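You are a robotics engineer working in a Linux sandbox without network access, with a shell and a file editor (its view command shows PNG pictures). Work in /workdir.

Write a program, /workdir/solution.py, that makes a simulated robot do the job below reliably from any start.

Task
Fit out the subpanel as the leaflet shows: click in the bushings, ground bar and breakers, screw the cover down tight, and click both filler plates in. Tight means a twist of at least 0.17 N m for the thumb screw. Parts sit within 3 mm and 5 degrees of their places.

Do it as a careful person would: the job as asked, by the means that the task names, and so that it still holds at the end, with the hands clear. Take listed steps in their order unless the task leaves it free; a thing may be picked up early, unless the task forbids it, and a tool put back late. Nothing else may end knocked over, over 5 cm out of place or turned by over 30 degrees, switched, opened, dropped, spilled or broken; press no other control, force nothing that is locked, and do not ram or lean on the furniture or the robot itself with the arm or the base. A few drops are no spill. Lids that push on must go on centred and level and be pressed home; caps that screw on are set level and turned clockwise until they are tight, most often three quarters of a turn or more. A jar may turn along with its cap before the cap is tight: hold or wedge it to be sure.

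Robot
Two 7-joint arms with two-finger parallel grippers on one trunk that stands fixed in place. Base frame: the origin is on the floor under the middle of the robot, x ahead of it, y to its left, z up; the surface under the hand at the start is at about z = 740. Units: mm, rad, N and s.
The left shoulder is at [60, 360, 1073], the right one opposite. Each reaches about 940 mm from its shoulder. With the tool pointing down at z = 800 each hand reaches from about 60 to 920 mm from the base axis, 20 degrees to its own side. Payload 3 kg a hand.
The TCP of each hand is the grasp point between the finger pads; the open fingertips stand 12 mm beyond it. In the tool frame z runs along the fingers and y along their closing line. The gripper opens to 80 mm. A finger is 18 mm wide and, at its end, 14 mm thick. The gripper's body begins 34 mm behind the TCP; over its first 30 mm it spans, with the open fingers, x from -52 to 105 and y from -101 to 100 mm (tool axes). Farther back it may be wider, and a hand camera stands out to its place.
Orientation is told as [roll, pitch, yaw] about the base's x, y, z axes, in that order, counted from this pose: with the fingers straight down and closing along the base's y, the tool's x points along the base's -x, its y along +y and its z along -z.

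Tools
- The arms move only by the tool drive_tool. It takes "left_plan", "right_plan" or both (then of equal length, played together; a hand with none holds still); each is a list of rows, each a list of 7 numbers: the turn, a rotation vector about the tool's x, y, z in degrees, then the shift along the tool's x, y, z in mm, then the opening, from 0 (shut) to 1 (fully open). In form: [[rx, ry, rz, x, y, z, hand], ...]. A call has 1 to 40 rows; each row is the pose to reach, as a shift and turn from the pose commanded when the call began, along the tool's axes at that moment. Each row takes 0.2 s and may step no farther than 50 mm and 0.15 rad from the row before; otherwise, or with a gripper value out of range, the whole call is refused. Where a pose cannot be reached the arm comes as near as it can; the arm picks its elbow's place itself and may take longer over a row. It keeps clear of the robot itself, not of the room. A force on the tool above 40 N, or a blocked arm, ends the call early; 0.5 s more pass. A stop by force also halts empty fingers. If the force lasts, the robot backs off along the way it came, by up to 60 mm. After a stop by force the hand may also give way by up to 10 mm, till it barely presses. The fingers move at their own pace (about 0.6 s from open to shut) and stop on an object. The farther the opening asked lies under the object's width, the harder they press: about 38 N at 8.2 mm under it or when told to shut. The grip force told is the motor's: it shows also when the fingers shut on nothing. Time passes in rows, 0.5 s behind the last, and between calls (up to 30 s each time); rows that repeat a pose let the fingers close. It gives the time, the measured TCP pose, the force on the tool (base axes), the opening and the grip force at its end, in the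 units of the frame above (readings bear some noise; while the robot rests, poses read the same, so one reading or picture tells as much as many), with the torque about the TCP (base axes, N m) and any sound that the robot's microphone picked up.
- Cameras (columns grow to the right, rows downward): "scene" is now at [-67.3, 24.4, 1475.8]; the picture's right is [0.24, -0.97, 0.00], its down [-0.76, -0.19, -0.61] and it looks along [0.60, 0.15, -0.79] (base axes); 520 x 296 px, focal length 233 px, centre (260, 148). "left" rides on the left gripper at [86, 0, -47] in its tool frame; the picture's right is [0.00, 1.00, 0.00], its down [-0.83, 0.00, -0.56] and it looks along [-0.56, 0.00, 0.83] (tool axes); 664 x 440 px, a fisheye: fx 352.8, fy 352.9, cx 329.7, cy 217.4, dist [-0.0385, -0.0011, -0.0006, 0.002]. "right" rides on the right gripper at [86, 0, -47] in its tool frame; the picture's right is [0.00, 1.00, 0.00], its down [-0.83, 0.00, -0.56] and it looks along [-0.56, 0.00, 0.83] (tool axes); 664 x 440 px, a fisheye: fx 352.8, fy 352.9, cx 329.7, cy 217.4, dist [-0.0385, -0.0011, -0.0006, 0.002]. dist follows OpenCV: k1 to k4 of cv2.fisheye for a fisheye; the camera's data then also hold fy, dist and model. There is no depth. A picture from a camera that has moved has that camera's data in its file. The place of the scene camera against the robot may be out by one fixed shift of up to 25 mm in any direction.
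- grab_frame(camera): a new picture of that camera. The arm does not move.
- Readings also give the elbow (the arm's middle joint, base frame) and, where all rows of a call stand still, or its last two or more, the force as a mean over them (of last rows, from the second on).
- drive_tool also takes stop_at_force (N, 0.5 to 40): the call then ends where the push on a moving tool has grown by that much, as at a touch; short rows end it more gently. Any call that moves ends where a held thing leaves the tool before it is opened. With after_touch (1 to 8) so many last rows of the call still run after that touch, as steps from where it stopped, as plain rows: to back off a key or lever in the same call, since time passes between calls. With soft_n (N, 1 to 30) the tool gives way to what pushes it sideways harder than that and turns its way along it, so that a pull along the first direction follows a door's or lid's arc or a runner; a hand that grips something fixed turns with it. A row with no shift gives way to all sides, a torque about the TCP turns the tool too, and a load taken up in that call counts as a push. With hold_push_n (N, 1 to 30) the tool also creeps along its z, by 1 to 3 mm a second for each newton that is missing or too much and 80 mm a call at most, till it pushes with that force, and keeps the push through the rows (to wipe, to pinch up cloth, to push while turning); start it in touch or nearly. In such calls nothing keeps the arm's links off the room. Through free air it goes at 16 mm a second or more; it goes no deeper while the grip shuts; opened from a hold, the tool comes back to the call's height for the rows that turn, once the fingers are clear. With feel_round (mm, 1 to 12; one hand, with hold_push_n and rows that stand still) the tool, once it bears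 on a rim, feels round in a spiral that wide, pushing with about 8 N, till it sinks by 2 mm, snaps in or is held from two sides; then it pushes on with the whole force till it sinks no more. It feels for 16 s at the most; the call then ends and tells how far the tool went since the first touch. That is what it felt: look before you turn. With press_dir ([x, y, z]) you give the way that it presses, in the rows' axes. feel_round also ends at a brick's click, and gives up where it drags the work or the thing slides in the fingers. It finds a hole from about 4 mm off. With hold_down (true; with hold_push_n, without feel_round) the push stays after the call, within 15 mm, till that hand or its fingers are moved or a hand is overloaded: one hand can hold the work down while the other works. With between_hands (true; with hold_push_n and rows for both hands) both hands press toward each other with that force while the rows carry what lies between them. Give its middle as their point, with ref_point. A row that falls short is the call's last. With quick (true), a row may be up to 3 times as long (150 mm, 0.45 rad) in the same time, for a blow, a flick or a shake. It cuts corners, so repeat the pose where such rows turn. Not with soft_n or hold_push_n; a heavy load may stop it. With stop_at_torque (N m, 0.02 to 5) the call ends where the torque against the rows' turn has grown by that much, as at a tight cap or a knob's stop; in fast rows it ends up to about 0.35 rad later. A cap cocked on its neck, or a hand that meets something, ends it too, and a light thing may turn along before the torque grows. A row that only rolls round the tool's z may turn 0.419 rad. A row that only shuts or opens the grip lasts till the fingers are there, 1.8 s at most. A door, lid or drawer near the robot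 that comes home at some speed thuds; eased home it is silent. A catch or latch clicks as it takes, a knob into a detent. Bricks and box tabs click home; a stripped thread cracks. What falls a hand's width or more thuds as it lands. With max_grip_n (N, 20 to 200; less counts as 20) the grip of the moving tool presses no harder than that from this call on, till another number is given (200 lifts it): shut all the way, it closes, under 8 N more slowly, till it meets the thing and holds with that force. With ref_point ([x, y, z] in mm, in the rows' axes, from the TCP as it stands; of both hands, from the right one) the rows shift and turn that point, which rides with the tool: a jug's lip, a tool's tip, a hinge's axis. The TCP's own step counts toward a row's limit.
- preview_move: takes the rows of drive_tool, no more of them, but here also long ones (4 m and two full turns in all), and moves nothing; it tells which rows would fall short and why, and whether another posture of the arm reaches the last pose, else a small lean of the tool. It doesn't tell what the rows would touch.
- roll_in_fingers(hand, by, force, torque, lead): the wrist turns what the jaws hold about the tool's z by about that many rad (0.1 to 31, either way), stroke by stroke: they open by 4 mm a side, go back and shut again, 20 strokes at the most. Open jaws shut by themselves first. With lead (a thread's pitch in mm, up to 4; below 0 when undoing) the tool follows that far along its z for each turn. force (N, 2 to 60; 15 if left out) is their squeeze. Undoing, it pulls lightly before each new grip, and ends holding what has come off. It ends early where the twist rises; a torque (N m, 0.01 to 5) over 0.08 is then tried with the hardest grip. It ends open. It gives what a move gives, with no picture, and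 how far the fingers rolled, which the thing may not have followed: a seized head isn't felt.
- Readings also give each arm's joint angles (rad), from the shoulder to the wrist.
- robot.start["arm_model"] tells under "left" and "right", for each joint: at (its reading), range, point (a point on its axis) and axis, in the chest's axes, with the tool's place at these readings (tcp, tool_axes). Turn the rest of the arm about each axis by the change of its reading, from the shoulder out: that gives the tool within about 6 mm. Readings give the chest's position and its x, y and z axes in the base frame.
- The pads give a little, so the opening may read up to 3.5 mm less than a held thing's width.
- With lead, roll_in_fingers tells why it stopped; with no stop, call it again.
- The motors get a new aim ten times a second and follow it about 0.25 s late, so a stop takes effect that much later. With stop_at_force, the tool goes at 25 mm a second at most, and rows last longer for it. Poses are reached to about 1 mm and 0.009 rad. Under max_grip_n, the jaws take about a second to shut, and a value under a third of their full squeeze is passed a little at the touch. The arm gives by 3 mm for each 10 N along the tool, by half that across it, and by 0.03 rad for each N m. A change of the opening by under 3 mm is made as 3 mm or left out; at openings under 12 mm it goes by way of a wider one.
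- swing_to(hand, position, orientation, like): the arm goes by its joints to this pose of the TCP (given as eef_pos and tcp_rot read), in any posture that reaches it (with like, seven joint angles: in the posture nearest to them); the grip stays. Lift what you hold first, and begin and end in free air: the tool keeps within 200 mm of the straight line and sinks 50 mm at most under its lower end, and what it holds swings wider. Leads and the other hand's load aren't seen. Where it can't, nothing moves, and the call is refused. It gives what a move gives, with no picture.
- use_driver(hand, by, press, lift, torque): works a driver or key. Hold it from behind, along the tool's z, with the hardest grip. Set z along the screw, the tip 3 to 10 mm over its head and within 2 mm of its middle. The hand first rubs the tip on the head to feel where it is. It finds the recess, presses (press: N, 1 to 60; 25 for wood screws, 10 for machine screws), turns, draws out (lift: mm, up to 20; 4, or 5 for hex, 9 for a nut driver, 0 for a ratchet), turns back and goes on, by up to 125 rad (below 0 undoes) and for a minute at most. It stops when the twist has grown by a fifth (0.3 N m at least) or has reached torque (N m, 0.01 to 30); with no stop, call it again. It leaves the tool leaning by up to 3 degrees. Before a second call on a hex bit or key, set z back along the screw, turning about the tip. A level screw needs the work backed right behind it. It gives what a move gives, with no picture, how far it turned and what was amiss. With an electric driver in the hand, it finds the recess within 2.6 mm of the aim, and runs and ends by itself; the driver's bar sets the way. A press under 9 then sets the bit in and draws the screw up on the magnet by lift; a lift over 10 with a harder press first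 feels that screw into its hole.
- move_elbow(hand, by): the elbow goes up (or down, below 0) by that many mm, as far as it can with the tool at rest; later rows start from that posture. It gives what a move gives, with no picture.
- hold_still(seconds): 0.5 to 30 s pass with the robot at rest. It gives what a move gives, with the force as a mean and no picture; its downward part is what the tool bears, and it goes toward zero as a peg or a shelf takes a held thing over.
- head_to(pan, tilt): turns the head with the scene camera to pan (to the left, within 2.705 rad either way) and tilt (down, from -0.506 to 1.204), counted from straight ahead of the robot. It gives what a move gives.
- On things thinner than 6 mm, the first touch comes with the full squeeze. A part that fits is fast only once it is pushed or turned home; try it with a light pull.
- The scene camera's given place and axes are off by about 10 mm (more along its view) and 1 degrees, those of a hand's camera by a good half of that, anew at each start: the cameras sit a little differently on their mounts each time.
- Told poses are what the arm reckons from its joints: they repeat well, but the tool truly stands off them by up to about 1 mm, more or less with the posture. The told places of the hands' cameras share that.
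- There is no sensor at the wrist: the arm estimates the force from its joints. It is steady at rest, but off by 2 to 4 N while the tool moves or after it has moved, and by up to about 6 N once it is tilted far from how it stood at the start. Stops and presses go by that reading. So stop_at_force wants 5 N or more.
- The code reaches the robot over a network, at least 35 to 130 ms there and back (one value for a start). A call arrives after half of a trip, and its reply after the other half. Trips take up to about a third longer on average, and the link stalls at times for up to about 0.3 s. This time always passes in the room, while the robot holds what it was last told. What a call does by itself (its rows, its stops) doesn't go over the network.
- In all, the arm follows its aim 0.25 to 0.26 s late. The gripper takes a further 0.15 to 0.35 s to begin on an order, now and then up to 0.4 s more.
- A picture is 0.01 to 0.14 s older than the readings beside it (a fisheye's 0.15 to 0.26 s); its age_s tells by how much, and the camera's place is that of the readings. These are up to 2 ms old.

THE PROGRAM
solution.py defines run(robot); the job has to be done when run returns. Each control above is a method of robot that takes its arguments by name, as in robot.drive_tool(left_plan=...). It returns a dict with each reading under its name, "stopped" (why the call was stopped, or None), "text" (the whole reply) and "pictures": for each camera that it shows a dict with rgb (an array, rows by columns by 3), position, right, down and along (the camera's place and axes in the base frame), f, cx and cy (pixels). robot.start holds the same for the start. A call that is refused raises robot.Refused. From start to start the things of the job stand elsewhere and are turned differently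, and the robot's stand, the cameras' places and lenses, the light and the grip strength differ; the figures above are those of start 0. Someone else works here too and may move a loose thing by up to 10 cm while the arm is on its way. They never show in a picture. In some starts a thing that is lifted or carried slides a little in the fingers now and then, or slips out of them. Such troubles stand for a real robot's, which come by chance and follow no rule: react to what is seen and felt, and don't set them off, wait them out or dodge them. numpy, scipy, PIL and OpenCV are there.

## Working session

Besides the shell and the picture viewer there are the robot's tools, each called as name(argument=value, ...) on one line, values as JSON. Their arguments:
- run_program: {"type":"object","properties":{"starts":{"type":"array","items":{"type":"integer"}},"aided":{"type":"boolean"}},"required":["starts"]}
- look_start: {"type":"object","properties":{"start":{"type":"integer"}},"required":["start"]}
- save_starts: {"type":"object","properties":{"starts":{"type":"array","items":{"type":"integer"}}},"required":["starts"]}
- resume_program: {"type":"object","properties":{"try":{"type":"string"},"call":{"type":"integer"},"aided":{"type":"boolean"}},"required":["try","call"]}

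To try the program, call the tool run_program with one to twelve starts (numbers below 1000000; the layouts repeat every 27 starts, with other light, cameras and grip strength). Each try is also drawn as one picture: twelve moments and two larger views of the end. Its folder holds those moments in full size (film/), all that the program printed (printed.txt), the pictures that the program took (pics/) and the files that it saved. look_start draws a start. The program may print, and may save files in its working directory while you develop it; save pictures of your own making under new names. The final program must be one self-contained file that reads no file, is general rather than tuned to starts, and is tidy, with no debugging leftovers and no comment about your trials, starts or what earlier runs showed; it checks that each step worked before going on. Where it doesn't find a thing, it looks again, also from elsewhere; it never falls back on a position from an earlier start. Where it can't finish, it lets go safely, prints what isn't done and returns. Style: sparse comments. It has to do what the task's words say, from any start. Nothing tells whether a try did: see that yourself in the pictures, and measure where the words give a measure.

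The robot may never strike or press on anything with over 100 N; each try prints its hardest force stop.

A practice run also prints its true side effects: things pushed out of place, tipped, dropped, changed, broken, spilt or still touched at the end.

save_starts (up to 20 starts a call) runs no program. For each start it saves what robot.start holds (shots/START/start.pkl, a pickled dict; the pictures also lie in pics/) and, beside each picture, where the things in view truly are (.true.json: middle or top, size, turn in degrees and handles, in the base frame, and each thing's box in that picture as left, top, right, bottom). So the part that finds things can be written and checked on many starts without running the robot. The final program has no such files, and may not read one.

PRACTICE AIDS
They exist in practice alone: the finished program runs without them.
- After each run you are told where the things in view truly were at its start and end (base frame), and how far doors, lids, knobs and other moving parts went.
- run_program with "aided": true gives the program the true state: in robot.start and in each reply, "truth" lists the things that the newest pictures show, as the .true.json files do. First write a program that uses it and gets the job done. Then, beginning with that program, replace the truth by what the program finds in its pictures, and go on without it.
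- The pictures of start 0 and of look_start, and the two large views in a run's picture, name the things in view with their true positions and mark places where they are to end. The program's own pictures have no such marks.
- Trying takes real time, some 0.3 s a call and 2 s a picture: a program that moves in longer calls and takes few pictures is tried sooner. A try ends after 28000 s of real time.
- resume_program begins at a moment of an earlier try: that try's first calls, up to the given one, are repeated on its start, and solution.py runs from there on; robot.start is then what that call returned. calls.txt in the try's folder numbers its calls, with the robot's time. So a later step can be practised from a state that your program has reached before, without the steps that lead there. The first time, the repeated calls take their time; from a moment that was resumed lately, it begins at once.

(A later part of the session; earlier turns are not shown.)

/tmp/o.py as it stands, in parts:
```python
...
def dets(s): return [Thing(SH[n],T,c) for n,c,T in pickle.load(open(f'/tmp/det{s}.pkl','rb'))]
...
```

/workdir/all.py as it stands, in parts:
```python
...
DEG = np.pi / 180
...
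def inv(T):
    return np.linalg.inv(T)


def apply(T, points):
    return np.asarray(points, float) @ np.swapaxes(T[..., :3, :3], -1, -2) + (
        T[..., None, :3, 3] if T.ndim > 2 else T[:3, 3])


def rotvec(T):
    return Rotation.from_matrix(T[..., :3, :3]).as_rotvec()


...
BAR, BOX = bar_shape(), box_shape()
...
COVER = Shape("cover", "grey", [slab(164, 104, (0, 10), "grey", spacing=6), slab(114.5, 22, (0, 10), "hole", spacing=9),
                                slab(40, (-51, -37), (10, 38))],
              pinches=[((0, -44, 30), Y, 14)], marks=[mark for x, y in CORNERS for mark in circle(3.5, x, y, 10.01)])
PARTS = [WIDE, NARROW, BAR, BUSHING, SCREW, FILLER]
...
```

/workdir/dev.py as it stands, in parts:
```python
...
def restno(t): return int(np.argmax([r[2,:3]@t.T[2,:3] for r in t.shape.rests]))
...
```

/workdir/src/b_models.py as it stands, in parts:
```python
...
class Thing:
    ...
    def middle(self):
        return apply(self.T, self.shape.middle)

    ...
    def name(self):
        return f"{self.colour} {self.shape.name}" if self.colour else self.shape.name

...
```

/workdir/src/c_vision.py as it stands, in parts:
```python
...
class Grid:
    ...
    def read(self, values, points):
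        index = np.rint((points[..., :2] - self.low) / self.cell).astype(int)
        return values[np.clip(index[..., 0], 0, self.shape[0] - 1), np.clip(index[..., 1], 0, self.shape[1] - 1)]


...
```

```bash
cd /workdir; cat src/d_arm.py src/e_scene.py; cat dev.py; cat /tmp/p.py
```

```text
# ---------------------------------------------------------------- arms

class Arm:
    """One arm with its latest readings. Moves are reckoned from the measured pose."""

    def __init__(self, robot, side):
        self.robot, self.side, self.sign = robot, side, 1 if side == "left" else -1
        chest = pose(np.array(robot.start["chest axes"]).T, robot.start["chest position"])
        self.kinematics = Kinematics(robot.start["arm_model"][side], chest)
        self.mount, self.offset, self.opening = np.zeros(6), np.zeros(3), 80.0
        self.read(robot.start)

    def read(self, reply):
        def value(name):
            return np.array(reply[f"{self.side}_{name}"], float)
        self.T = pose(Rotation.from_euler("xyz", value("tcp_rot")).as_matrix() @ DOWN, value("eef_pos"))
        self.q, self.gap, self.force = value("joint angles"), float(value("finger_gap")), value("wrist_force")
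        self.stopped, self.text = reply.get("stopped"), reply.get("text", "")
        return reply

    def send(self, rows, **options):
        """Plays poses given in the tool's present frame."""
        plan = [[*(rotvec(T) / DEG).tolist(), *T[:3, 3].tolist(), float(np.clip(self.opening / 80, 0, 1))] for T in rows]
        return self.read(self.robot.drive_tool(**{f"{self.side}_plan": plan}, **options))

    def step(self, move, stride=40.0, **options):
        """A straight move given in the tool's frame; False if something stopped it."""
        vector = np.r_[rotvec(move), move[:3, 3]]
        count = int(np.ceil(max(np.linalg.norm(vector[3:]) / stride, np.linalg.norm(vector[:3]) / 0.12, 1)))
        self.send([twist(vector * (k + 1) / min(count, 40)) for k in range(min(count, 40))], **options)
        return not self.stopped

    def go(self, goal, stride=40.0, **options):
        return self.step(inv(self.T) @ goal, stride, **options)

    def rise(self, height, stride=40.0, **options):
        return self.go(raised(self.T, height), stride, **options)

    def set_fingers(self, opening, **options):
        self.opening = opening
        self.send([np.eye(4)], **options)

    def swing(self, goal, q):
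        angles = Rotation.from_matrix(goal[:3, :3] @ DOWN).as_euler("xyz")
        self.read(self.robot.swing_to(hand=self.side, position=goal[:3, 3].tolist(), orientation=angles.tolist(),
                                      like=np.asarray(q).tolist()))

    def look(self):
        self.read(self.robot.hold_still(seconds=0.5))
        picture = self.robot.grab_frame(camera=self.side)["pictures"][self.side]
        picture = dict(picture, position=np.array(picture["position"]) - self.offset)
        return View(picture, self.T, self.gap, self.mount)


# ---------------------------------------------------------------- the scene

class Relief:
    """Heights above the table, over a grid."""

    def __init__(self, grid, heights=None):
        self.grid = grid
        self.heights = np.zeros(grid.shape, np.float32) if heights is None else heights.astype(np.float32)

    def add(self, solids, T):
        for solid in solids:
            corners = (apply(T, solid.corners)[:, :2] - self.grid.low) / self.grid.cell
            low = np.clip(np.floor(corners.min(0)).astype(int), 0, self.grid.shape)
            high = np.clip(np.ceil(corners.max(0)).astype(int) + 1, 0, self.grid.shape)
            window = np.s_[low[0]:high[0], low[1]:high[1]]
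            xy = np.moveaxis(np.mgrid[window], 0, -1) * self.grid.cell + self.grid.low
            enter, leave = solid.span(apply(inv(T), np.insert(xy, 2, TABLE_Z, axis=2)), T[2, :3])
            self.heights[window] = np.maximum(self.heights[window], np.where(enter < leave, leave, 0))
        return self

    def with_things(self, things):
        for thing in things:
            self.add([s for s in thing.shape.solids if s.look != "hole"], thing.T)
        return self

    def on(self, grid):
        rows, columns = (np.rint(np.arange(n) * grid.cell / self.grid.cell).astype(int).clip(0, m - 1)
                         for n, m in zip(grid.shape, self.grid.shape))
        return Relief(grid, self.heights[np.ix_(rows, columns)])

    def widened(self, margin):
        n = 2 * int(np.ceil(margin / self.grid.cell)) + 1
        disc = np.hypot(*(np.indices((n, n)) - n // 2)) <= n / 2
        heights = np.where(self.heights > 0, self.heights + 0.7 * margin, 0).astype(np.float32)
        return Relief(self.grid, cv2.dilate(heights, disc.astype(np.uint8)))

    def clearance(self, points):
        """How far the lowest of each set of points stands above the relief."""
        return (points[..., 2] - TABLE_Z - self.grid.read(self.heights, points)).min(-1)


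FINE, TABLE, COARSE = (Grid((190, -760), (1100, 860), cell) for cell in (1, 2, 4))
HOLDER = slab(101, 18, (0, 20))


def find_holder(views):
    """The wooden screw holder, which differs from the table only in being lighter."""
    grid = Grid(TABLE.low, (1000, 640), 4)
    _, light = votes(views, grid.points(TABLE_Z + 20),
                     lambda view: (view.valid, view.looks["table"] & (view.image.sum(2) > 420)))
    cells = Grid((-120, -120), (120, 120), grid.cell).points(10)
    best, found = 0.45, None
    for yaw in np.arange(0, 180, 3) * DEG:
        depth = HOLDER.depth(apply(turn(Z, -yaw), cells))
        inside, rim = depth < 0, (depth > 3) & (depth < 14)
        scores = cv2.filter2D(light.astype(np.float32), -1, np.float32(inside / inside.sum() - rim / rim.sum()))
        if scores.max() > best:
            best = scores.max()
            found = shift(*grid.place(*np.unravel_index(scores.argmax(), scores.shape)), TABLE_Z) @ turn(Z, yaw)
    return found


class Scene:
    """What stands where: the box, the loose things, those already fitted, and other obstacles."""

    def __init__(self):
        self.box, self.loose, self.fitted = None, [], []
        self.fixed = Relief(TABLE, np.clip(2 * (TABLE.points(0)[..., 0] - 790), 75, 280))
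        self.open = np.ones(TABLE.shape, bool)

    @property
    def things(self):
        return [self.box] * bool(self.box) + self.fitted + self.loose

    def find_large(self, views):
        """Finds the box and the cover, and takes whatever else hides much of the table as an obstacle."""
        grid = Grid((230, -560), (950, 850), 5)
        found = detect(views, grid, [BOX, COVER], [], np.ones(grid.shape, bool))
        box, cover = (max((t for t in found if t.shape is shape), key=lambda t: t.share, default=None)
                      for shape in (BOX, COVER))
        if not box or not cover:
            return False
        self.box, self.loose = box, [cover]
        taken = taken_by([cover], views)
        box.T = max((box.T, box.T @ turn(Z, np.pi)), key=lambda T: fit(BOX, T, views_of(taken, box), reaches=(2,))[1])
        polish(box, views, [cover])
        _, bare, dark = votes(views, TABLE.points(TABLE_Z),
                              lambda view: (view.valid, view.looks["table"], view.looks["dark"]))
        hidden = (bare < 0.3) & (Relief(TABLE).with_things(self.things).heights == 0)
        large = cv2.morphologyEx(np.pad(hidden, 20, mode="edge").astype(np.uint8), cv2.MORPH_OPEN, np.ones((55, 55)))
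        large = large[20:-20, 20:-20] > 0
        large |= grow(large, 14) & grow(grow(hidden & (dark < 0.5), -3), 3)
        self.open = ~grow(large, 3) & (np.hypot(*(np.abs(TABLE.points(0)[..., :2]) - (60, 360)).T).T < 930)
        # The leaflet leans back from its front edge; other things at the back are no taller than a carton.
        front = cv2.morphologyEx(large.astype(np.uint8), cv2.MORPH_OPEN, np.ones((1, 150))) > 0
        behind = np.cumsum(large, axis=0) * TABLE.cell
        sloping = (front & (behind < 50)).any(0)
        self.fixed = Relief(TABLE, large * np.clip(2 * behind + 12, np.where(sloping, 0, 95), np.where(sloping, 280, 110)))
        holder = find_holder(views)
        if holder is not None:
            self.fixed.add([HOLDER], holder)
        return True

    def find_parts(self, views, centre=None, radius=None):
        """Finds the loose parts anew, everywhere or round a place."""
        grid = Grid((210, -700), (1010, 700), 2)
        if centre is not None:
            grid = Grid(centre[:2] - radius - 50, centre[:2] + radius + 50, 2)
        self.loose = [t for t in self.loose if t.shape is COVER
                      or centre is not None and np.linalg.norm((t.middle - centre)[:2]) > radius]
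        self.loose += detect(views, grid, PARTS, self.things, TABLE.read(self.open, grid.points(0)))

    def lacking(self):
        """The names of the parts that are neither fitted nor found."""
        have = collections.Counter(t.name for t in self.things if t.share > 0.5)
        return list((NEEDED - have).elements())

    def doubtful(self, views):
        """Places that want a closer look: poor fits, and table that no view has shown and no thing explains."""
        _, bare = votes(views, TABLE.points(TABLE_Z + 6), lambda view: (view.valid, view.looks["table"]))
        sure = [t for t in self.things if t.share > 0.5]
        explained = Relief(TABLE).with_things(sure).widened(2).heights > 0
        hidden = grow(grow((bare < 0.25) & grow(self.open, -8) & ~explained, -2), 2)
        hidden[:25], hidden[-50:], hidden[:, :60], hidden[:, -90:] = False, False, False, False
        labels, count = ndimage.label(hidden)
        blobs = sorted((TABLE.points(TABLE_Z)[labels == k + 1] for k in range(count)), key=len, reverse=True)
        return [t.middle for t in self.loose if t.share <= 0.5] + [b.mean(0) for b in blobs if len(b) > 25]


BREAKERS = [("orange", WIDE, (0, 1)), ("green", WIDE, (2, 3)), ("red", NARROW, (4,)), ("yellow", NARROW, (5,)),
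            ("blue", NARROW, (6,)), ("red", NARROW, (7,)), ("yellow", NARROW, (8,)), ("blue", NARROW, (9,))]
NEEDED = collections.Counter([f"{colour} {shape.name}" for colour, shape, _ in BREAKERS]
                             + [BUSHING.name, SCREW.name] * 4 + [BAR.name, FILLER.name, FILLER.name])
import glob,pickle,time,sys
exec(compile(''.join(open(f).read() for f in sorted(glob.glob('/workdir/src/*.py'))),'all.py','exec'))
open('/workdir/all.py','w').write(''.join(open(f).read() for f in sorted(glob.glob('/workdir/src/*.py'))))
np.set_printoptions(precision=2,suppress=True,linewidth=160)
def toolpose(r,h): return pose(Rotation.from_euler('xyz',r[h+'_tcp_rot']).as_matrix()@DOWN,r[h+'_eef_pos'])
def survey(f):
    o=pickle.load(open(f,'rb')); vs={'left':[],'right':[]}; tr={}
    for e in o:
        h=e['hand']; vs[h].append(View(e['pic'],toolpose(e['r'],h),e['r'][h+'_finger_gap'],np.zeros(6)))
        for t in e['truth'] or []: tr[tuple(t['centre'])]=t
    for h in vs:
        d=np.mean([v.told[:3,3]-(v.tool@CAMERA)[:3,3] for v in vs[h]],0)
        for v in vs[h]: v.told[:3,3]-=d; v.mount(np.zeros(6))
    import json,re
    lay=int(re.search(r'start(\d+)',f).group(1))%27
    for g in glob.glob(f'/workdir/shots/{lay}/pics/*.true.json'):
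        for t in json.load(open(g))['things']: tr.setdefault(tuple(t['centre']),t)
    return vs,list(tr.values())
import os
def loaded(f):
    vs,tr=survey(f); cf=f+'.cal'
    if os.path.exists(cf): cs=pickle.load(open(cf,'rb'))
    else: cs={h:calibrate(vs[h],Grid((200,-750),(1000,850),1.5))[0] for h in vs}; pickle.dump(cs,open(cf,'wb'))
    for h in vs:
        for v in vs[h]: v.mount(cs[h])
    return vs,tr
def shape_of(n): return {'cable bushing':BUSHING,'ground bar':BAR,'thumb screw':SCREW,'panel cover':COVER,'fifty amp breaker':WIDE,'thirty amp breaker':WIDE}.get(n,NARROW)
def near(vs,p,n=8,ang=1.0):
    return sorted([v for v in vs if np.hypot(*(v.eye-p)[:2])<ang*(v.eye[2]-740) and sample(v.valid.view(np.uint8),v.project(np.array([p])))[0]],key=lambda v:np.linalg.norm(v.eye-p))[:n]
def restno(t): return int(np.argmax([r[2,:3]@t.T[2,:3] for r in t.shape.rests]))
def draw(v,things,sc=1):
    im=cv2.resize((255*(v.rgb/255.)**0.7).astype(np.uint8),None,fx=sc,fy=sc,interpolation=cv2.INTER_CUBIC)
    for t in things:
        if (t.middle-v.eye)@v.T[:3,2]<0: continue
        for p in v.project(outline(t.shape,t.T,v.eye)[0]): cv2.circle(im,tuple(((p+.5)*sc).astype(int)),0 if sc<2 else 1,(0,255,0),-1)
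        for s in t.shape.solids:
            if s.look!=t.shape.look and s.look!='hole':
                for p in v.project(apply(t.T,s.corners)): cv2.circle(im,tuple(((p+.5)*sc).astype(int)),0 if sc<2 else 1,(255,0,255),-1)
    return np.ascontiguousarray(im[::-1,::-1,::-1])
exec(open('/tmp/o.py').read())
class Fake: pass
def load(s):
    r=Fake(); r.start=pickle.load(open(f'shots/{s%27}/start.pkl','rb')); arms=[Arm(r,'left'),Arm(r,'right')]
    sc=Scene(); ts=dets(s); sc.box=[t for t in ts if t.shape is BOX][0]; sc.loose=[t for t in ts if t.shape is not BOX]
    H,sc.open=pickle.load(open(f'/tmp/fix{s}.pkl','rb')); sc.fixed=Relief(TABLE,H)
    return sc,arms
def tilt(T): return int(np.arccos(np.clip(-T[2,2],-1,1))/DEG)
def simulate(s):
    sc,arms=load(s); log=[]; t0=time.time()
    for group in seats():
        group=list(group); tries=0
        while group:
            tries+=1
            cands=[t for t in sc.loose if t.name==group[0].name]
            if not cands: log.append('NONE '+group[0].name); break
            P={t:Planner(sc,arms,t) for t in cands}
            ds=[(p.cost,t,p) for t in cands for p in [P[t].direct(t.T,group)] if p]
            res=None
            if ds: _,t,p=min(ds,key=lambda d:d[0]); res=('seat',p)
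            else:
                for t in cands:
                    res=P[t].plan(group)
                    if res: break
            tag=group[0].shape.name.split()[-1][:3]+('W' if group[0].shape is WIDE else '')
            if not res or tries>12:
                log.append(f'**STUCK {tag}{restno(t)}@{t.middle[:2].round().astype(int).tolist()}**'); sc.loose.remove(t); group.pop(); continue
            kind,p=res; pl=P[t]; arm,hold,w=p.arm,p.hold,p.width; txt=f'{tag}{restno(t)}{arm.side[0]}{tilt(p.T)}'
            if kind=='pass':
                g,k=pl.to_hand(arm,hold,w); arm,hold,w=k.arm,k.hold,k.width; txt+='>pass'
                kind='seat' if pl.to_seat(arm,hold,w,group) else 'regrasp'
            if kind=='seat':
                st=pl.to_seat(arm,hold,w,group); t.T=st.T@hold; sc.loose.remove(t); sc.fitted.append(t); group.remove(st.seat)
                if tilt(p.T)>3 or 'pass' in txt: log.append(txt+f'>in{tilt(st.T)}')
            else:
                st=pl.to_table(arm,hold,w,group if kind=='regrasp' else None) or pl.to_table(arm,hold,w)
                t.T=st.T@hold; log.append(txt+f'>{kind[:2]}{tilt(st.T)}')
    print(s,int(time.time()-t0),'s',' '.join(log),flush=True)
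if __name__=='__main__':
    for s in map(int,sys.argv[1:]): simulate(s)
```

```bash
cd /workdir; cat src/f_plan.py; cat /tmp/d.py; cat /tmp/o.py
```

```text
# ---------------------------------------------------------------- grasps and seats

HOVER = 125.0
PLAY = 9.0
HAND_POINTS = np.vstack([solid.skin(9 if solid is not HAND[-1] else 16) for solid in HAND])
BALL_POINTS = unit([p for p in itertools.product((-1, 0, 1), (-1, 0, 1), (-1, 0)) if any(p)])


@functools.lru_cache(None)
def finger_points(gap):
    return np.vstack([solid.skin(4.5) for solid in finger_solids(gap)])


def from_above(tips, x=0.0, y=0.0, flip=0):
    """The tool pointing down on a part and closing along its y, with the fingertips at that height."""
    return shift(x, y, tips + 12) @ turn(Z, flip * np.pi) @ pose(DOWN)


# The grasps that leave room for the fingers at each part's seat, with the width that they hold.
FITTING = {
    NARROW: [(from_above(41.7, 2, flip=flip), 42) for flip in (0, 1)],
    WIDE: [(from_above(41.7, flip=flip), 42) for flip in (0, 1)],
    BUSHING: [(from_above(18), 27.4)],
    BAR: [(from_above(8, x), 10) for x in (0, -8, 8)],
    SCREW: [(from_above(19.5), 24)],
    FILLER: [(from_above(8.3, 2.5, flip=flip), 24) for flip in (0, 1)],
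    COVER: [(from_above(21.3, y=-44, flip=flip), 14) for flip in (0, 1)],
}


@functools.lru_cache(None)
def grasps(shape):
    """Tool poses in the shape's frame, with their widths, their costs, and a number shared by similar ones."""
    pad = np.array(list(itertools.product(np.arange(-8, 9, 2), [0], np.arange(-5, 12, 2))), np.float32)
    offsets = np.array([shift(-x, 0, -z) for x in (-6, -3, 0, 3, 6) for z in (-1, 2, 4, 6, 8, 10)])
    rows = [(T, width, 0.1 * k, -1 - k) for k, (T, width) in enumerate(FITTING[shape])]
    ways = itertools.product(shape.pinches, (0,) if shape.round else (0, np.pi), np.arange(0, 360, 7.5) * DEG)
    for kind, ((centre, line, width), flip, angle) in enumerate(ways if shape is not COVER else ()):
        across = np.roll(line, 1)
        poses = pose(np.c_[np.cross(line, across), line, across], centre) @ turn(Z, flip) @ turn(Y, angle) @ offsets
        touch = np.array([shape.depth(apply(poses, pad + side * (width / 2 - 0.5) * Y)) < 0 for side in (1, -1)])
        for T, sides in zip(poses, touch.transpose(1, 0, 2)):
            if sides.sum(1).min() >= 6 and sides.sum() >= 20:
                contact = np.vstack([pad[side] for side in sides]).mean(0)
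                lever = (apply(inv(T), shape.middle) - contact) * (1, 0, 1)
                cost = 40 / sides.sum() + 0.02 * np.linalg.norm(lever) + 0.03 * np.linalg.norm(contact - 3 * Z)
                rows.append((T, width, cost, kind))
    return [np.array(column) for column in zip(*rows)]


@dataclasses.dataclass(eq=False)
class Seat:
    name: str       # of the part that goes there
    shape: Shape
    poses: list     # in which the part may be brought in, in the box's frame
    place: str


def seats():
    """The leaflet's steps, as groups of seats that may be filled in any order."""
    lean = about((0, 0, 0), turn(X, -12 * DEG))
    bushings = [Seat(BUSHING.name, BUSHING, [shift(x, y, 4.5) @ turn(Z, a * DEG) for a in (90, -90, 80, -80, 100, -100)],
                     f"hole {k + 1}") for k, (x, y) in enumerate(KNOCKOUTS)]
    bar = Seat(BAR.name, BAR, list(shift(0, -76, 10.5) @ lean @ BAR.alike), "its clips")
    breakers = [Seat(f"{colour} {shape.name}", shape, [shift(SLOTS[list(slots)].mean(), 0, 26)], f"slot {slots[0] + 1}")
                for colour, shape, slots in BREAKERS]
    cover = Seat(COVER.name, COVER, [shift(0, 0, 61)], "the box")
    screws = [Seat(SCREW.name, SCREW, list(shift(x, y, 62) @ SCREW.alike), f"corner {k + 1}")
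              for k, (x, y) in enumerate(CORNERS)]
    fillers = [Seat(FILLER.name, FILLER, [shift(SLOTS[k], 0, 65.5)], f"slot {k + 1}") for k in (10, 11)]
    return [bushings, *([seat] for seat in (bar, *breakers, cover)), screws, *([seat] for seat in fillers)]


# ---------------------------------------------------------------- planning

@dataclasses.dataclass(eq=False)
class Stop:
    """A tool pose for an arm, with the pose and posture from which it is approached, and the thing in hand."""
    arm: object
    T: np.ndarray
    before: np.ndarray
    q: np.ndarray
    cost: float
    hold: np.ndarray = None     # the thing's pose in the tool's frame
    width: float = 0.0
    seat: Seat = None


def in_chunks(order, size, most):
    return [order[k:k + size] for k in range(0, min(len(order), most), size)]


def hands_apart(A, gap_a, B, gap_b):
    """How much two hands have to spare beyond a safe distance."""
    spare = np.inf
    for (T, gap), (U, other_gap) in (((A, gap_a), (B, gap_b)), ((B, gap_b), (A, gap_a))):
        fingers, body = (apply(inv(U) @ T, points) for points in (finger_points(gap), HAND_POINTS))
        for points, solids, safe in ((fingers, finger_solids(other_gap), 2.5), (fingers, HAND, 6), (body, HAND, 8)):
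            spare = min(spare, min(solid.depth(points).min() for solid in solids) - safe)
    return spare


def arms_apart(arm, q, other, other_q):
    """The gap between two arms, for postures of the first."""
    def balls(kinematics, postures):
        centres, radii = kinematics.balls(postures)
        hand = apply(kinematics.forward(postures)[0], [(0, -65, -70), (0, 65, -70), (85, 0, -65), (0, 0, -15)])
        return np.concatenate([centres, hand], axis=1), np.r_[radii, 55, 55, 30, 35]
    (a, ra), (b, rb) = balls(arm.kinematics, q), balls(other.kinematics, np.atleast_2d(other_q))
    gaps = np.linalg.norm(a[:, :, None] - b[:, None], axis=3) - ra[:, None] - rb
    return gaps[:, :-4].min((1, 2)), gaps.min((1, 2))


class Planner:
    """Finds grasps, places and ways for one thing among all the others."""

    def __init__(self, scene, arms, thing=None, without=(), banned=()):
        self.scene, self.arms, self.thing, self.banned = scene, arms, thing, banned
        self.others = [t for t in scene.things if t is not thing and t not in without]
        self.wide = scene.fixed.on(COARSE).with_things(self.others).widened(22)
        self.random = np.random.default_rng(len(banned))

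    def reliefs(self):
        relief = self.scene.fixed.on(FINE).with_things(self.others)
        return relief.widened(2), relief.widened(4), relief.widened(9)

    def crowding(self, poses, width, own=None):
        """A cost for each tool pose that grows as the hand nears other things; infinite where it would touch."""
        tight, safe, roomy = self.reliefs
        cost, left = np.full(len(poses), np.inf), np.arange(len(poses))
        fingers = finger_points(round(width + PLAY))
        checks = [(tight, fingers[::7], 1.8), (safe, HAND_POINTS[::9], 3), (tight, fingers, 1.8), (safe, HAND_POINTS, 3)]
        if own:
            checks[2:2] = [(own, finger_points(round(width + 2.5)), 0.2), (own, fingers, 0.2), (own, HAND_POINTS, 3)]
        for relief, points, least in checks:
            left = left[relief.clearance(apply(poses[left], points)) > least]
        cost[left] = (np.clip(3 - roomy.clearance(apply(poses[left], fingers[::2])), 0, 4) * 0.1
                      + np.clip(12 - roomy.clearance(apply(poses[left], HAND_POINTS[::2])), 0, 12) * 0.06)
        return cost

    def arm_room(self, arm, q):
        centres, radii = arm.kinematics.balls(q)
        room = self.wide.clearance((centres[:, :, None] + radii[:, None, None] * BALL_POINTS).reshape(len(q), -1, 3))
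        from_base = np.linalg.norm((centres[:, 3:] - arm.kinematics.points[0])[..., :2], axis=2).min(1) - 170
        return np.minimum(room, np.minimum(from_base, centres[:, 3:, 0].min(1) - 110))

    def reach(self, arm, poses, before=None):
        """Postures from which these tool poses are approached, and their costs; infinite if there is none."""
        before = raised(poses, HOVER) if before is None else before
        kinematics, cost = arm.kinematics, np.full(len(poses), np.inf)
        q, ok = kinematics.solve(poses)
        for side, T in self.banned:
            ok &= [side != arm.side or np.any(np.array(apart(T, U)) > (25, 0.3)) for U in poses]
        if ok.any():
            low = q[ok]
            q[ok], fine = kinematics.refine(before[ok], low)
            spare = np.minimum(*(np.minimum(p - kinematics.low, kinematics.high - p).min(1) for p in (low, q[ok])))
            fine &= (self.arm_room(arm, low) > 5) & (np.abs(q[ok] - low).max(1) < 0.9)
            cost[ok] = np.where(fine, 3 * np.clip(0.45 - spare, 0, 1) + np.abs(low[:, 2]) * 0.3
                                + 2 * np.clip(0.3 - np.abs(np.sin(low[:, 5])), 0, 1), np.inf)
        return q, cost

    def picks(self, T, fitting=False, most=400):
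        """Ways to take the thing up from a pose, the best first."""
        shape = self.thing.shape
        local, widths, costs, kinds = grasps(shape)
        turns, index = np.divmod(np.arange(shape.symmetry * len(local)), len(local))
        poses = T @ shape.alike[turns] @ local[index]
        down, level = -poses[:, 2, 2], np.abs(poses[:, 2, 1])
        good = (down > 0.15) & (level < (0.45 if not shape.round or abs(T[2, 2]) > 0.9 else 0.1))
        good &= (kinds[index] < 0) | (not fitting or shape is SCREW)
        cost = np.where(good, costs[index] + 1.2 * np.arccos(down.clip(0, 1)) ** 2, np.inf)
        middle = apply(T, shape.middle)
        reach = shape.radius + 10
        own = Relief(Grid(middle - reach, middle + reach, 0.5)).with_things([Thing(shape, T)])
        for width in np.unique(widths):
            some = np.flatnonzero(good & (widths[index] == width))
            cost[some] += self.crowding(poses[some], width, own)
        order = np.argsort(cost)[:np.isfinite(cost).sum()]
        groups = kinds[index[order]] * 100 + turns[order]
        first = np.unique(groups, return_index=True)[1]
        last = len(order) - 1 - np.unique(groups[::-1], return_index=True)[1]
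        picks = []
        for chosen in (order[np.sort(first)][:most], order[np.union1d(first, last)]):
            for arm in self.arms if len(chosen) and not picks else ():
                postures, strain = self.reach(arm, poses[chosen])
                strain += 0.001 * np.clip(-arm.sign * middle[1], 0, None)
                picks += [Stop(arm, poses[k], raised(poses[k], HOVER), q, cost[k] + extra, inv(local[index[k]]),
                               widths[index[k]]) for k, q, extra in zip(chosen, postures, strain) if np.isfinite(extra)]
        return sorted(picks, key=lambda pick: pick.cost)

    def to_seat(self, arm, hold, width, seats):
        """The best way to bring the held thing into one of the seats, if its hold allows that."""
        shape = self.thing.shape
        if shape is not SCREW:
            spin = shape.alike if shape.round else [np.eye(4)]
            errors = [inv(T) @ S @ inv(hold) for T, w in FITTING[shape] for S in spin if abs(w - width) < 1]
            if not any(np.linalg.norm(rotvec(E)) < 0.09 and np.all(np.abs(E[:3, 3]) < (4, 3, 2.2)) for E in errors):
                return None
        options = [(seat, self.scene.box.T @ T @ inv(hold)) for seat in seats for T in seat.poses]
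        poses = np.array([T for _, T in options])
        postures, cost = self.reach(arm, poses)
        cost += np.array([0.02 * k for seat in seats for k in range(len(seat.poses))]) * (shape is not SCREW)
        if shape is SCREW:
            cost += self.crowding(poses, width) + 2.5 * np.arccos((-poses[:, 2, 2]).clip(-1, 1)) ** 2
        k = cost.argmin()
        if np.isfinite(cost[k]):
            return Stop(arm, poses[k], raised(poses[k], HOVER), postures[k], cost[k], hold, width, options[k][0])

    def direct(self, T, seats):
        """A pick from this pose that goes straight into a seat."""
        best, known = None, {}
        for pick in self.picks(T, fitting=True):
            key = (pick.arm, pick.hold.round(1).tobytes())
            if best and pick.cost > best.cost or key not in known and len(known) > 30:
                break
            if key not in known:
                known[key] = self.to_seat(pick.arm, pick.hold, pick.width, seats)
            if known[key] and (not best or pick.cost + known[key].cost < best.cost):
                best = dataclasses.replace(pick, cost=pick.cost + known[key].cost)
        return best

    def rests_for(self, hold, width, upright):
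        """The ways of resting in which a hand with this hold can set the thing down, each with a cost."""
        shape, found = self.thing.shape, []
        for k, rest in enumerate(shape.rests):
            for T in rest @ (shape.alike if shape.symmetry > 1 and abs(rest[2, 2]) < 0.9 else shape.alike[:1]):
                tool = shape.settled(T, 0) @ inv(hold)
                room = apply(tool, HAND_POINTS)[:, 2].min(), apply(tool, finger_points(round(width + PLAY)))[:, 2].min()
                if room[0] > 4 and room[1] > 1 and abs(tool[2, 1]) < 0.2 and tool[2, 2] < -0.1:
                    unstable = k == 0 and shape is SCREW or k > 2
                    if not upright or (k == 0) != (shape is SCREW):
                        found.append((0.3 * tool[2, 2] + 4 / room[0] + (k > 0) + 2 * unstable + 0.3, shape.settled(T, 0)))
        return sorted(found, key=lambda rest: rest[0])

    def spots(self):
        """Free places on the table, with a cost that favours room and nearness to both arms."""
        taken = (self.reliefs[0].on(TABLE).heights > 0) | ~self.scene.open
        taken[:15] = True
        places = Grid((250, -560), (700, 620), 30).points(TABLE_Z).reshape(-1, 3)
        room = TABLE.read(ndimage.distance_transform_edt(~taken) * TABLE.cell, places) - self.thing.shape.radius
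        cost = np.linalg.norm(places[:, :2] - (390, self.scene.box.T[1, 3] / 2), axis=1) / 250 + np.clip(70 - room, 0, 70) / 30
        return places[room > 12], cost[room > 12]

    def to_table(self, arm, hold, width, seats=None, away=None):
        """A way to set the held thing down; with seats, so that it can then be taken straight into one."""
        places, costs = self.spots
        if away is not None:
            costs = costs + 10 * (np.linalg.norm(places[:, :2] - away[:2], axis=1) < 170)
        yaws = np.array([turn(Z, a * DEG) for a in range(0, 360, 15)])
        for _, rest in self.rests_for(hold, width, bool(seats))[:2]:
            k, j = np.divmod(np.arange(len(places) * len(yaws)), len(yaws))
            poses = (yaws @ rest @ inv(hold))[j]
            poses[:, :3, 3] += places[k]
            cost, tries = costs[k] + self.random.random(len(k)) * 0.4, 0
            for some in in_chunks(np.argsort(cost), 250, 3000):
                total = cost[some] + self.crowding(raised(poses[some], 0.8), width + 6) * 2
                some, total = some[np.isfinite(total)], total[np.isfinite(total)]
                postures, strain = self.reach(arm, poses[some])
                for n in np.argsort(total + strain)[:min(np.isfinite(strain).sum(), 5)]:
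                    T, tries = poses[some[n]], tries + 1
                    if tries <= 12 and (not seats or self.direct(T @ hold, seats)):
                        return Stop(arm, T, raised(T, HOVER), postures[n], total[n] + strain[n], hold, width)
                if tries > 12:
                    break

    def takes(self, hold, width):
        """Grasps for fitting by which the other hand can take the thing over, with the room to spare."""
        shape, giver, found = self.thing.shape, inv(hold), []
        for (T, w), S in itertools.product(FITTING[shape], shape.alike):
            if (S @ T)[:3, 2] @ giver[:3, 2] > 0.3:
                continue
            spare = np.inf
            for back, opened in ((0, False), (0, True), (12, True), (30, True), (60, True)):
                off, more = shift(0, 0, -back), opened * (PLAY + 3)
                spare = min(spare, hands_apart(giver, round(width), S @ T @ off, round(w + more)))
                if spare > 0 and opened:
                    spare = min(spare, hands_apart(giver @ off, round(width + more), S @ T, round(w)))
                if spare <= 0:
                    break
            if spare > 0:
                found.append((spare, S @ T, w))
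        return sorted(found, key=lambda take: -take[0])

    def to_hand(self, arm, hold, width):
        """Where both hands meet to pass the thing over: the giver's stop and the taker's."""
        other = next(a for a in self.arms if a is not arm)
        for _, take, taken_width in self.takes(hold, width)[:2]:
            poses = np.array([pose(R) for R in Rotation.random(6000, rng=self.random).as_matrix()])
            poses = poses @ shift(-self.thing.shape.middle)
            poses[:, :3, 3] += self.random.uniform((380, -100, 930), (520, 100, 1000), (len(poses), 3))
            tools = poses @ inv(hold), poses @ take
            cost = -sum(T[:, :3, 2] @ unit((0.25, -0.7 * a.sign, -0.65)) for T, a in zip(tools, (arm, other)))
            for some in in_chunks(np.argsort(cost), 150, 900):
                back = [T[some] @ shift(0, 0, -110) for T in tools]
                (q, strain), (other_q, other_strain) = (
                    self.reach(a, T[some], B) for a, T, B in zip((arm, other), tools, back))
                total = cost[some] + strain + other_strain
                for n in np.argsort(total)[:np.isfinite(total).sum()]:
                    give, grab = (T[some[n]] for T in tools)
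                    there = [a.kinematics.refine(T[None], p[n:n + 1])[0] for a, T, p in ((arm, give, q), (other, grab, other_q))]
                    room = min(self.wide.clearance(apply(T, HAND_POINTS)) for T in (give, grab))
                    if room > 50 and min(arms_apart(arm, there[0], other, there[1])[0],
                                         arms_apart(other, there[1], arm, there[0])[0]) > 10:
                        return (Stop(arm, give, back[0][n], there[0][0], total[n], hold, width),
                                Stop(other, grab, back[1][n], other_q[n], total[n], inv(take), taken_width))

    def plan(self, seats):
        """The next pick on the thing's way into a seat and what to do with it then, or None."""
        pick = self.direct(self.thing.T, seats)
        if pick:
            return "seat", pick
        picks = self.picks(self.thing.T)
        rested = [(rests[0][0] + pick.cost, pick) for pick in picks[:300]
                  for rests in [self.rests_for(pick.hold, pick.width, True)] if rests]
        for _, pick in sorted(rested, key=lambda option: option[0])[:5]:
            if self.to_table(pick.arm, pick.hold, pick.width, seats):
                return "regrasp", pick
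        if self.thing.shape is not COVER:
            passed = [(pick.cost + 1 / (1 + takes[0][0]), pick) for pick in picks[:60]
                      for takes in [self.takes(pick.hold, pick.width)] if takes]
            for _, pick in sorted(passed, key=lambda option: option[0])[:3]:
                if self.to_hand(pick.arm, pick.hold, pick.width):
                    return "pass", pick
        return self.plan_move(picks)

    def plan_move(self, picks):
        rested = [(rests[0][0] + pick.cost, pick) for pick in picks[:100]
                  for rests in [self.rests_for(pick.hold, pick.width, False)] if rests]
        for _, pick in sorted(rested, key=lambda option: option[0])[:5]:
            if self.to_table(pick.arm, pick.hold, pick.width):
                return "move", pick
exec(open('/workdir/dev.py').read())
import collections
COL={'fifty':'orange','thirty':'green','twenty':'red','ground':'yellow','fifteen':'blue'}
for s in map(int,sys.argv[1:]):
    vs,tr=loaded(glob.glob(f'runs/01[6-9]_start{s}/survey.pkl')[0]); A=vs['left']+vs['right']
    t0=time.time(); sc=Scene(); assert sc.find_large(A); big=[sc.box,sc.loose[0]]; t1=time.time(); sc.find_parts(A); ps=sc.loose[1:]; c=collections.Counter(t.shape.name for t in ps)
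    if [c[S.name] for S in PARTS]!=[2,6,1,4,4,2]: print(s,round(t1-t0),round(time.time()-t1),[round(float(b.share),2) for b in big],[c[S.name] for S in PARTS],'fil',[(restno(t),round(float(t.share),2)) for t in ps if t.shape is FILLER],'scr',[restno(t) for t in ps if t.shape is SCREW],'bar',[(restno(t),round(float(t.share),2)) for t in ps if t.shape is BAR],''.join(sorted((t.colour or '?')[0] for t in ps if t.shape in(NARROW,WIDE))))
    for t in ps+big[1:]:
        m=min(tr,key=lambda u:np.linalg.norm(u['centre']-t.middle)); d=t.middle-m['centre']; hit=np.linalg.norm(d)<15
        bad=''
        if hit and t.shape in(NARROW,WIDE):
            if COL.get(m['name'].split()[0])!=t.colour: bad+=' COLOUR'
            ax=t.T[:3,0] if restno(t)==0 else t.T[:3,1]; dy=(np.arctan2(ax[1],ax[0])/DEG-m['yaw']+180)%360-180
            if '-v' in os.environ.get('V',''): bad+=f' yaw {dy:.0f} tilt {m["tilt"]}'
        if hit and (np.linalg.norm(d)>3.5 or shape_of(m['name']) is not t.shape and t.shape is not FILLER) or t.share<0.5 or bad or np.abs(t.T[2,:3]).max()<0.9999: print('  ',s,t.name,restno(t),t.middle.round(),t.T[2,:3],round(t.share,2),(m['name'][:12],d) if hit else '',bad)
    for m in tr:
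        if min(np.linalg.norm(m['centre']-t.middle) for t in ps+big)>10: print('   MISSED',m['name'],m['centre'])
    pickle.dump([(t.shape.name,t.colour,t.T) for t in ps+big if t.share>0.45],open(f'/tmp/det{s}.pkl','wb'))
    if sc.lacking(): print('   lacking',sc.lacking(),np.round(sc.doubtful(A))[:,:2].tolist())
    if abs(rotvec(sc.box.T)[2]/DEG+90)>0.3: print('   BOX',rotvec(sc.box.T)/DEG)
    pickle.dump((sc.fixed.heights,sc.open),open(f'/tmp/fix{s}.pkl','wb'))
exec(open('/workdir/dev.py').read())
def ortho(v,T,xr,yr,sc=5,step=10):
    xs=np.arange(*xr,1/sc); ys=np.arange(*yr,1/sc)[::-1]
    P=np.dstack([*np.meshgrid(xs,ys),np.zeros((len(ys),len(xs)))])
    im=np.ascontiguousarray(sample((255*(v.rgb/255.)**0.7).astype(np.uint8),v.project(apply(T,P)))[...,::-1])
    for x in range(int(np.ceil(xr[0]/step))*step,xr[1],step):
        u=int((x-xr[0])*sc); cv2.line(im,(u,0),(u,7),(0,255,255),1); cv2.line(im,(u,im.shape[0]-7),(u,im.shape[0]),(0,255,255),1); cv2.putText(im,str(x),(u+1,17),0,0.3,(0,255,255))
        for y in range(int(np.ceil(yr[0]/step))*step,yr[1],step): cv2.circle(im,(u,int((yr[1]-y)*sc)-1),1,(255,255,0),-1)
    for y in range(int(np.ceil(yr[0]/step))*step,yr[1],step): cv2.putText(im,str(y),(0,int((yr[1]-y)*sc)+2),0,0.3,(0,255,255))
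    return im
def stack(rows):
    rows=[np.hstack([np.pad(i,((0,max(j.shape[0] for j in r)-i.shape[0]),(0,4),(0,0))) for i in r]) for r in rows]
    w=max(r.shape[1] for r in rows); return np.vstack([np.pad(r,((0,4),(0,w-r.shape[1]),(0,0))) for r in rows])
SH={s.name:s for s in PARTS+[BOX,COVER]}
def dets(s): return [Thing(SH[n],T,c) for n,c,T in pickle.load(open(f'/tmp/det{s}.pkl','rb'))]
def views(s):
    vs,tr=loaded(glob.glob(f'runs/01[6-9]_start{s}/survey.pkl')[0]); return vs['left']+vs['right']
```

```bash
cd /workdir; export OMP_NUM_THREADS=1 OPENBLAS_NUM_THREADS=1; ls /tmp/fix*.pkl | wc -l; ls -la /tmp/fix*.pkl | tail -30 | awk '{print $6,$7,$8,$9}' | tr '\n' ';'; pgrep -af "d.py"; timeout 500 python /tmp/p.py 27 2>&1 | tail -20; cat exp.py
```

```text
27
27 50 s bus0r0>re0 bar2l14>pass>re0 breW1r0>mo0 breW1r14>re75 bre2l7>re82 bre2l7>re82 bre1r0>mo0 bre1r0>mo0 bre1r0>mo0 bre1r0>mo0 bre1r0>mo0 bre1r0>mo0 bre1r0>mo0 bre1r0>mo0 bre1r0>mo0 bre1r0>mo0 bre1r0>mo0 bre1r0>mo0 **STUCK bre1@[370, 130]** bre1r15>re75 bre2r0>mo0 bre2r7>re82 bre1l15>re75 scr0l15>in15 scr0l37>in37 **STUCK pla0@[709, 252]**


import pickle
def run(robot):
    np.set_printoptions(precision=1,suppress=True)
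    L,Rt=Arm(robot,'left'),Arm(robot,'right'); out=[]
    def swing(a,T):
        q,ok=a.kinematics.solve(T); assert ok[0],T[:3,3]; a.swing(T,q[0])
    def pic(a,tag):
        a.read(robot.hold_still(seconds=0.5)); g=robot.grab_frame(camera=a.side); out.append(dict(tag=tag,hand=a.side,pic=g['pictures'][a.side],T=a.T,gap=a.gap))
        for t in g.get('truth') or []:
            if t['name']=='ground bar': print('   truth',tag,t['centre'],t['yaw'],t['tilt'])
    B=shift(590.4,-19.7,740)@turn(Z,-90*DEG)
    swing(Rt,shift(300,-680,1080)@pose(DOWN))
    bar=shift(789,162,740)@turn(Z,-59*DEG)
    g=shift(0,0,8)@pose(DOWN)@shift(0,0,-12)
    swing(L,raised(bar@g,220)); L.go(raised(bar@g,100)); pic(L,'hover')
    L.opening=24; L.go(raised(bar@g,30)); L.go(raised(bar@g,30)); pic(L,'low'); L.go(bar@g,stride=5,stop_at_force=8); print('at',(inv(bar)@L.T)[:3,3])
    L.set_fingers(0); print('gap',L.gap); L.rise(100); pic(L,'held'); L.rise(100)
    def at(x,y,h,lean=12): return B@shift(x,-75+y,h)@turn(X,-lean*DEG)@g
    swing(L,at(0,0,200)); L.go(at(0,0,90)); pic(L,'over'); L.go(at(0,0,28)); pic(L,'above')
    def probe(x,y,lean=12):
        L.go(at(x,y,24,lean));L.go(at(x,y,24,lean))
        L.go(at(x,y,8,lean),stride=1.5,stop_at_force=5)
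        print((x,y,lean),'bottom',(inv(B)@L.T@inv(g))[:3,3],'F',L.force@B[:3,:3],'gap',L.gap,bool(L.stopped),'snap' in L.text)
    for xy in ((0,1.5),(0,3),(0,-1.5),(2,0),(-2,0),(4,0),(0,0)):
        probe(*xy)
        if xy!=(0,0): L.rise(8)
    pic(L,'in')
    L.set_fingers(15); print('open',L.gap,L.force); pic(L,'released'); L.step(shift(0,0,-40),stride=8); L.rise(50); pic(L,'after')
    def tip(x,h): return B@shift(x,-73,h)@turn(Z,-90*DEG)@pose(DOWN)@shift(0,0,-12)
    print(L.kinematics.solve(np.array([tip(0,100),tip(0,100)@turn(Z,np.pi)]))[1])
    L.opening=0; L.go(tip(0,100)); L.go(tip(0,40)); L.go(tip(0,40))
    L.go(tip(0,20),stride=1.5,stop_at_force=5); print('touch',apply(inv(B)@L.T,[0,0,12]),L.force,'snap' in L.text)
    L.rise(-16,stride=1.5,stop_at_force=30); print('press',apply(inv(B)@L.T,[0,0,12]),L.force,L.text[-300:])
    L.rise(20); L.opening=80; L.rise(80); pic(L,'end')
    pickle.dump(out,open('pics.pkl','wb'))
```

View /workdir/start0/pics/000_scene.png

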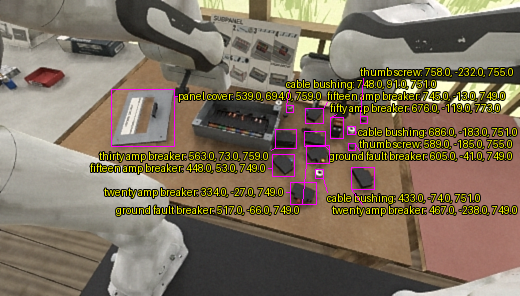

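```bash
cd /workdir; export OMP_NUM_THREADS=1 OPENBLAS_NUM_THREADS=1; sleep 100; pgrep -af "d.py"; cat > /tmp/s.py <<'E'
exec(open('/tmp/o.py').read())
for s in range(27,54):
    ts=dets(s); box=[t for t in ts if t.shape is BOX][0]; cv=[t for t in ts if t.shape is COVER][0]
    print(s,box.middle[:2].round(),'cov',cv.middle[:2].round(),round(rotvec(cv.T)[2]/DEG),' '.join(S.name.split()[0][:3]+':'+''.join(str(restno(t)) for t in ts if t.shape is S) for S in PARTS), 'bar@',[(apply(inv(box.T),t.middle)[:2].round().tolist(),round(np.arctan2(*(inv(box.T)@t.T)[1::-1,0])/DEG)%180) for t in ts if t.shape is BAR])
E
python /tmp/s.py
```

```text
27 [590. 280.] cov [540. 694.] 22 dou:10 bre:112212 gro:2 bus:0000 thu:0000 fil:00 bar@ [([-136.0, 139.0], 164)]
28 [590. -20.] cov [563. 331.] -170 dou:22 bre:222200 gro:2 bus:0000 thu:0000 fil:00 bar@ [([38.0, 193.0], 174)]
29 [590.  30.] cov [557. 416.] -170 dou:22 bre:221111 gro:1 bus:0000 thu:1000 fil:00 bar@ [([-142.0, 158.0], 34)]
30 [590.  80.] cov [544. 476.] -144 dou:12 bre:112222 gro:1 bus:0000 thu:0000 fil:00 bar@ [([-62.0, 155.0], 71)]
31 [590.  30.] cov [735. 412.] -175 dou:12 bre:222212 gro:2 bus:0000 thu:0000 fil:00 bar@ [([-215.0, 86.0], 79)]
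32 [590.  80.] cov [548. 450.] 22 dou:22 bre:121220 gro:1 bus:0000 thu:0000 fil:00 bar@ [([151.0, 158.0], 65)]
33 [590.  80.] cov [587. 469.] -34 dou:22 bre:212210 gro:1 bus:0000 thu:0000 fil:00 bar@ [([-120.0, 176.0], 145)]
34 [590. -20.] cov [672. 412.] -166 dou:12 bre:122221 gro:0 bus:0000 thu:1000 fil:00 bar@ [([-182.0, 200.0], 31)]
35 [590.  80.] cov [636. 510.] -66 dou:22 bre:122100 gro:2 bus:0000 thu:0000 fil:00 bar@ [([-124.0, 158.0], 179)]
36 [590. -20.] cov [484. 366.] -22 dou:21 bre:221112 gro:1 bus:0000 thu:0000 fil:00 bar@ [([-193.0, -30.0], 81)]
37 [590.  30.] cov [582. 415.] 104 dou:22 bre:212112 gro:1 bus:0000 thu:1000 fil:00 bar@ [([-249.0, 190.0], 178)]
38 [590. 131.] cov [527. 491.] -180 dou:20 bre:121112 gro:2 bus:0000 thu:1100 fil:00 bar@ [([-79.0, 181.0], 145)]
39 [590.  31.] cov [760. 424.] -176 dou:22 bre:222122 gro:2 bus:0000 thu:0000 fil:00 bar@ [([21.0, 127.0], 19)]
40 [590. 180.] cov [626. 580.] 179 dou:21 bre:212220 gro:12 bus:0000 thu:0000 fil:00 bar@ [([-181.0, 132.0], 7), ([-177.0, 270.0], 0)]
41 [590.  30.] cov [712. 410.] -95 dou:12 bre:221111 gro:2 bus:0000 thu:0000 fil:00 bar@ [([-238.0, -153.0], 145)]
42 [591.  81.] cov [620. 460.] 109 dou:22 bre:122222 gro:1 bus:0000 thu:0000 fil:00 bar@ [([-41.0, 135.0], 31)]
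43 [590.  30.] cov [597. 443.] 73 dou:20 bre:221121 gro:1 bus:0000 thu:0000 fil:00 bar@ [([-133.0, 131.0], 158)]
44 [590.  81.] cov [522. 423.] 153 dou:10 bre:211220 gro:1 bus:0000 thu:0000 fil:00 bar@ [([-165.0, 203.0], 41)]
45 [590.  30.] cov [593. 373.] -10 dou:22 bre:212212 gro:2 bus:0000 thu:1000 fil:00 bar@ [([-110.0, 184.0], 13)]
46 [641.  31.] cov [565. 432.] 138 dou:21 bre:212221 gro:0 bus:0000 thu:1000 fil:00 bar@ [([-207.0, 153.0], 9)]
47 [591. -19.] cov [518. 392.] 135 dou:02 bre:122222 gro:1 bus:0000 thu:1000 fil:00 bar@ [([-175.0, 172.0], 159)]
48 [591. 181.] cov [514. 544.] -154 dou:21 bre:122122 gro:1 bus:0000 thu:2000 fil:00 bar@ [([-19.0, 127.0], 20)]
49 [590.  80.] cov [611. 396.] -171 dou:22 bre:122222 gro:1 bus:0000 thu:0000 fil:00 bar@ [([71.0, 165.0], 165)]
50 [590. 130.] cov [620. 487.] -109 dou:10 bre:122210 gro:1 bus:0000 thu:2000 fil:00 bar@ [([-123.0, 182.0], 80)]
51 [591.  80.] cov [510. 492.] 143 dou:22 bre:212112 gro:1 bus:0000 thu:1000 fil:00 bar@ [([-42.0, 162.0], 80)]
52 [589. 130.] cov [455. 501.] 124 dou:12 bre:121212 gro:1 bus:0000 thu:0000 fil:00 bar@ [([-107.0, 184.0], 8)]
53 [590. 131.] cov [479. 478.] -130 dou:22 bre:211212 gro:2 bus:0000 thu:0000 fil:00 bar@ [([-156.0, 155.0], 101)]
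```

```bash
cd /workdir; export OMP_NUM_THREADS=1 OPENBLAS_NUM_THREADS=1; sed -i 's/tries>12/tries>4*len(group0)/; s/group=list(group); tries=0/group0=group; group=list(group); tries=0/' /tmp/p.py; (python /tmp/p.py 28 29 30 31 32 33 34 35 36 37 38 39 40 > /tmp/p1.txt 2>&1 &) ; python /tmp/p.py 41 42 43 44 45 46 47 48 49 50 51 52 53 > /tmp/p2.txt 2>&1; sleep 20; cat /tmp/p1.txt /tmp/p2.txt
```

```text
Still running in the background as job /tmp/bash_jobs.1000/1b58c131e9ec (pid 4278).
```

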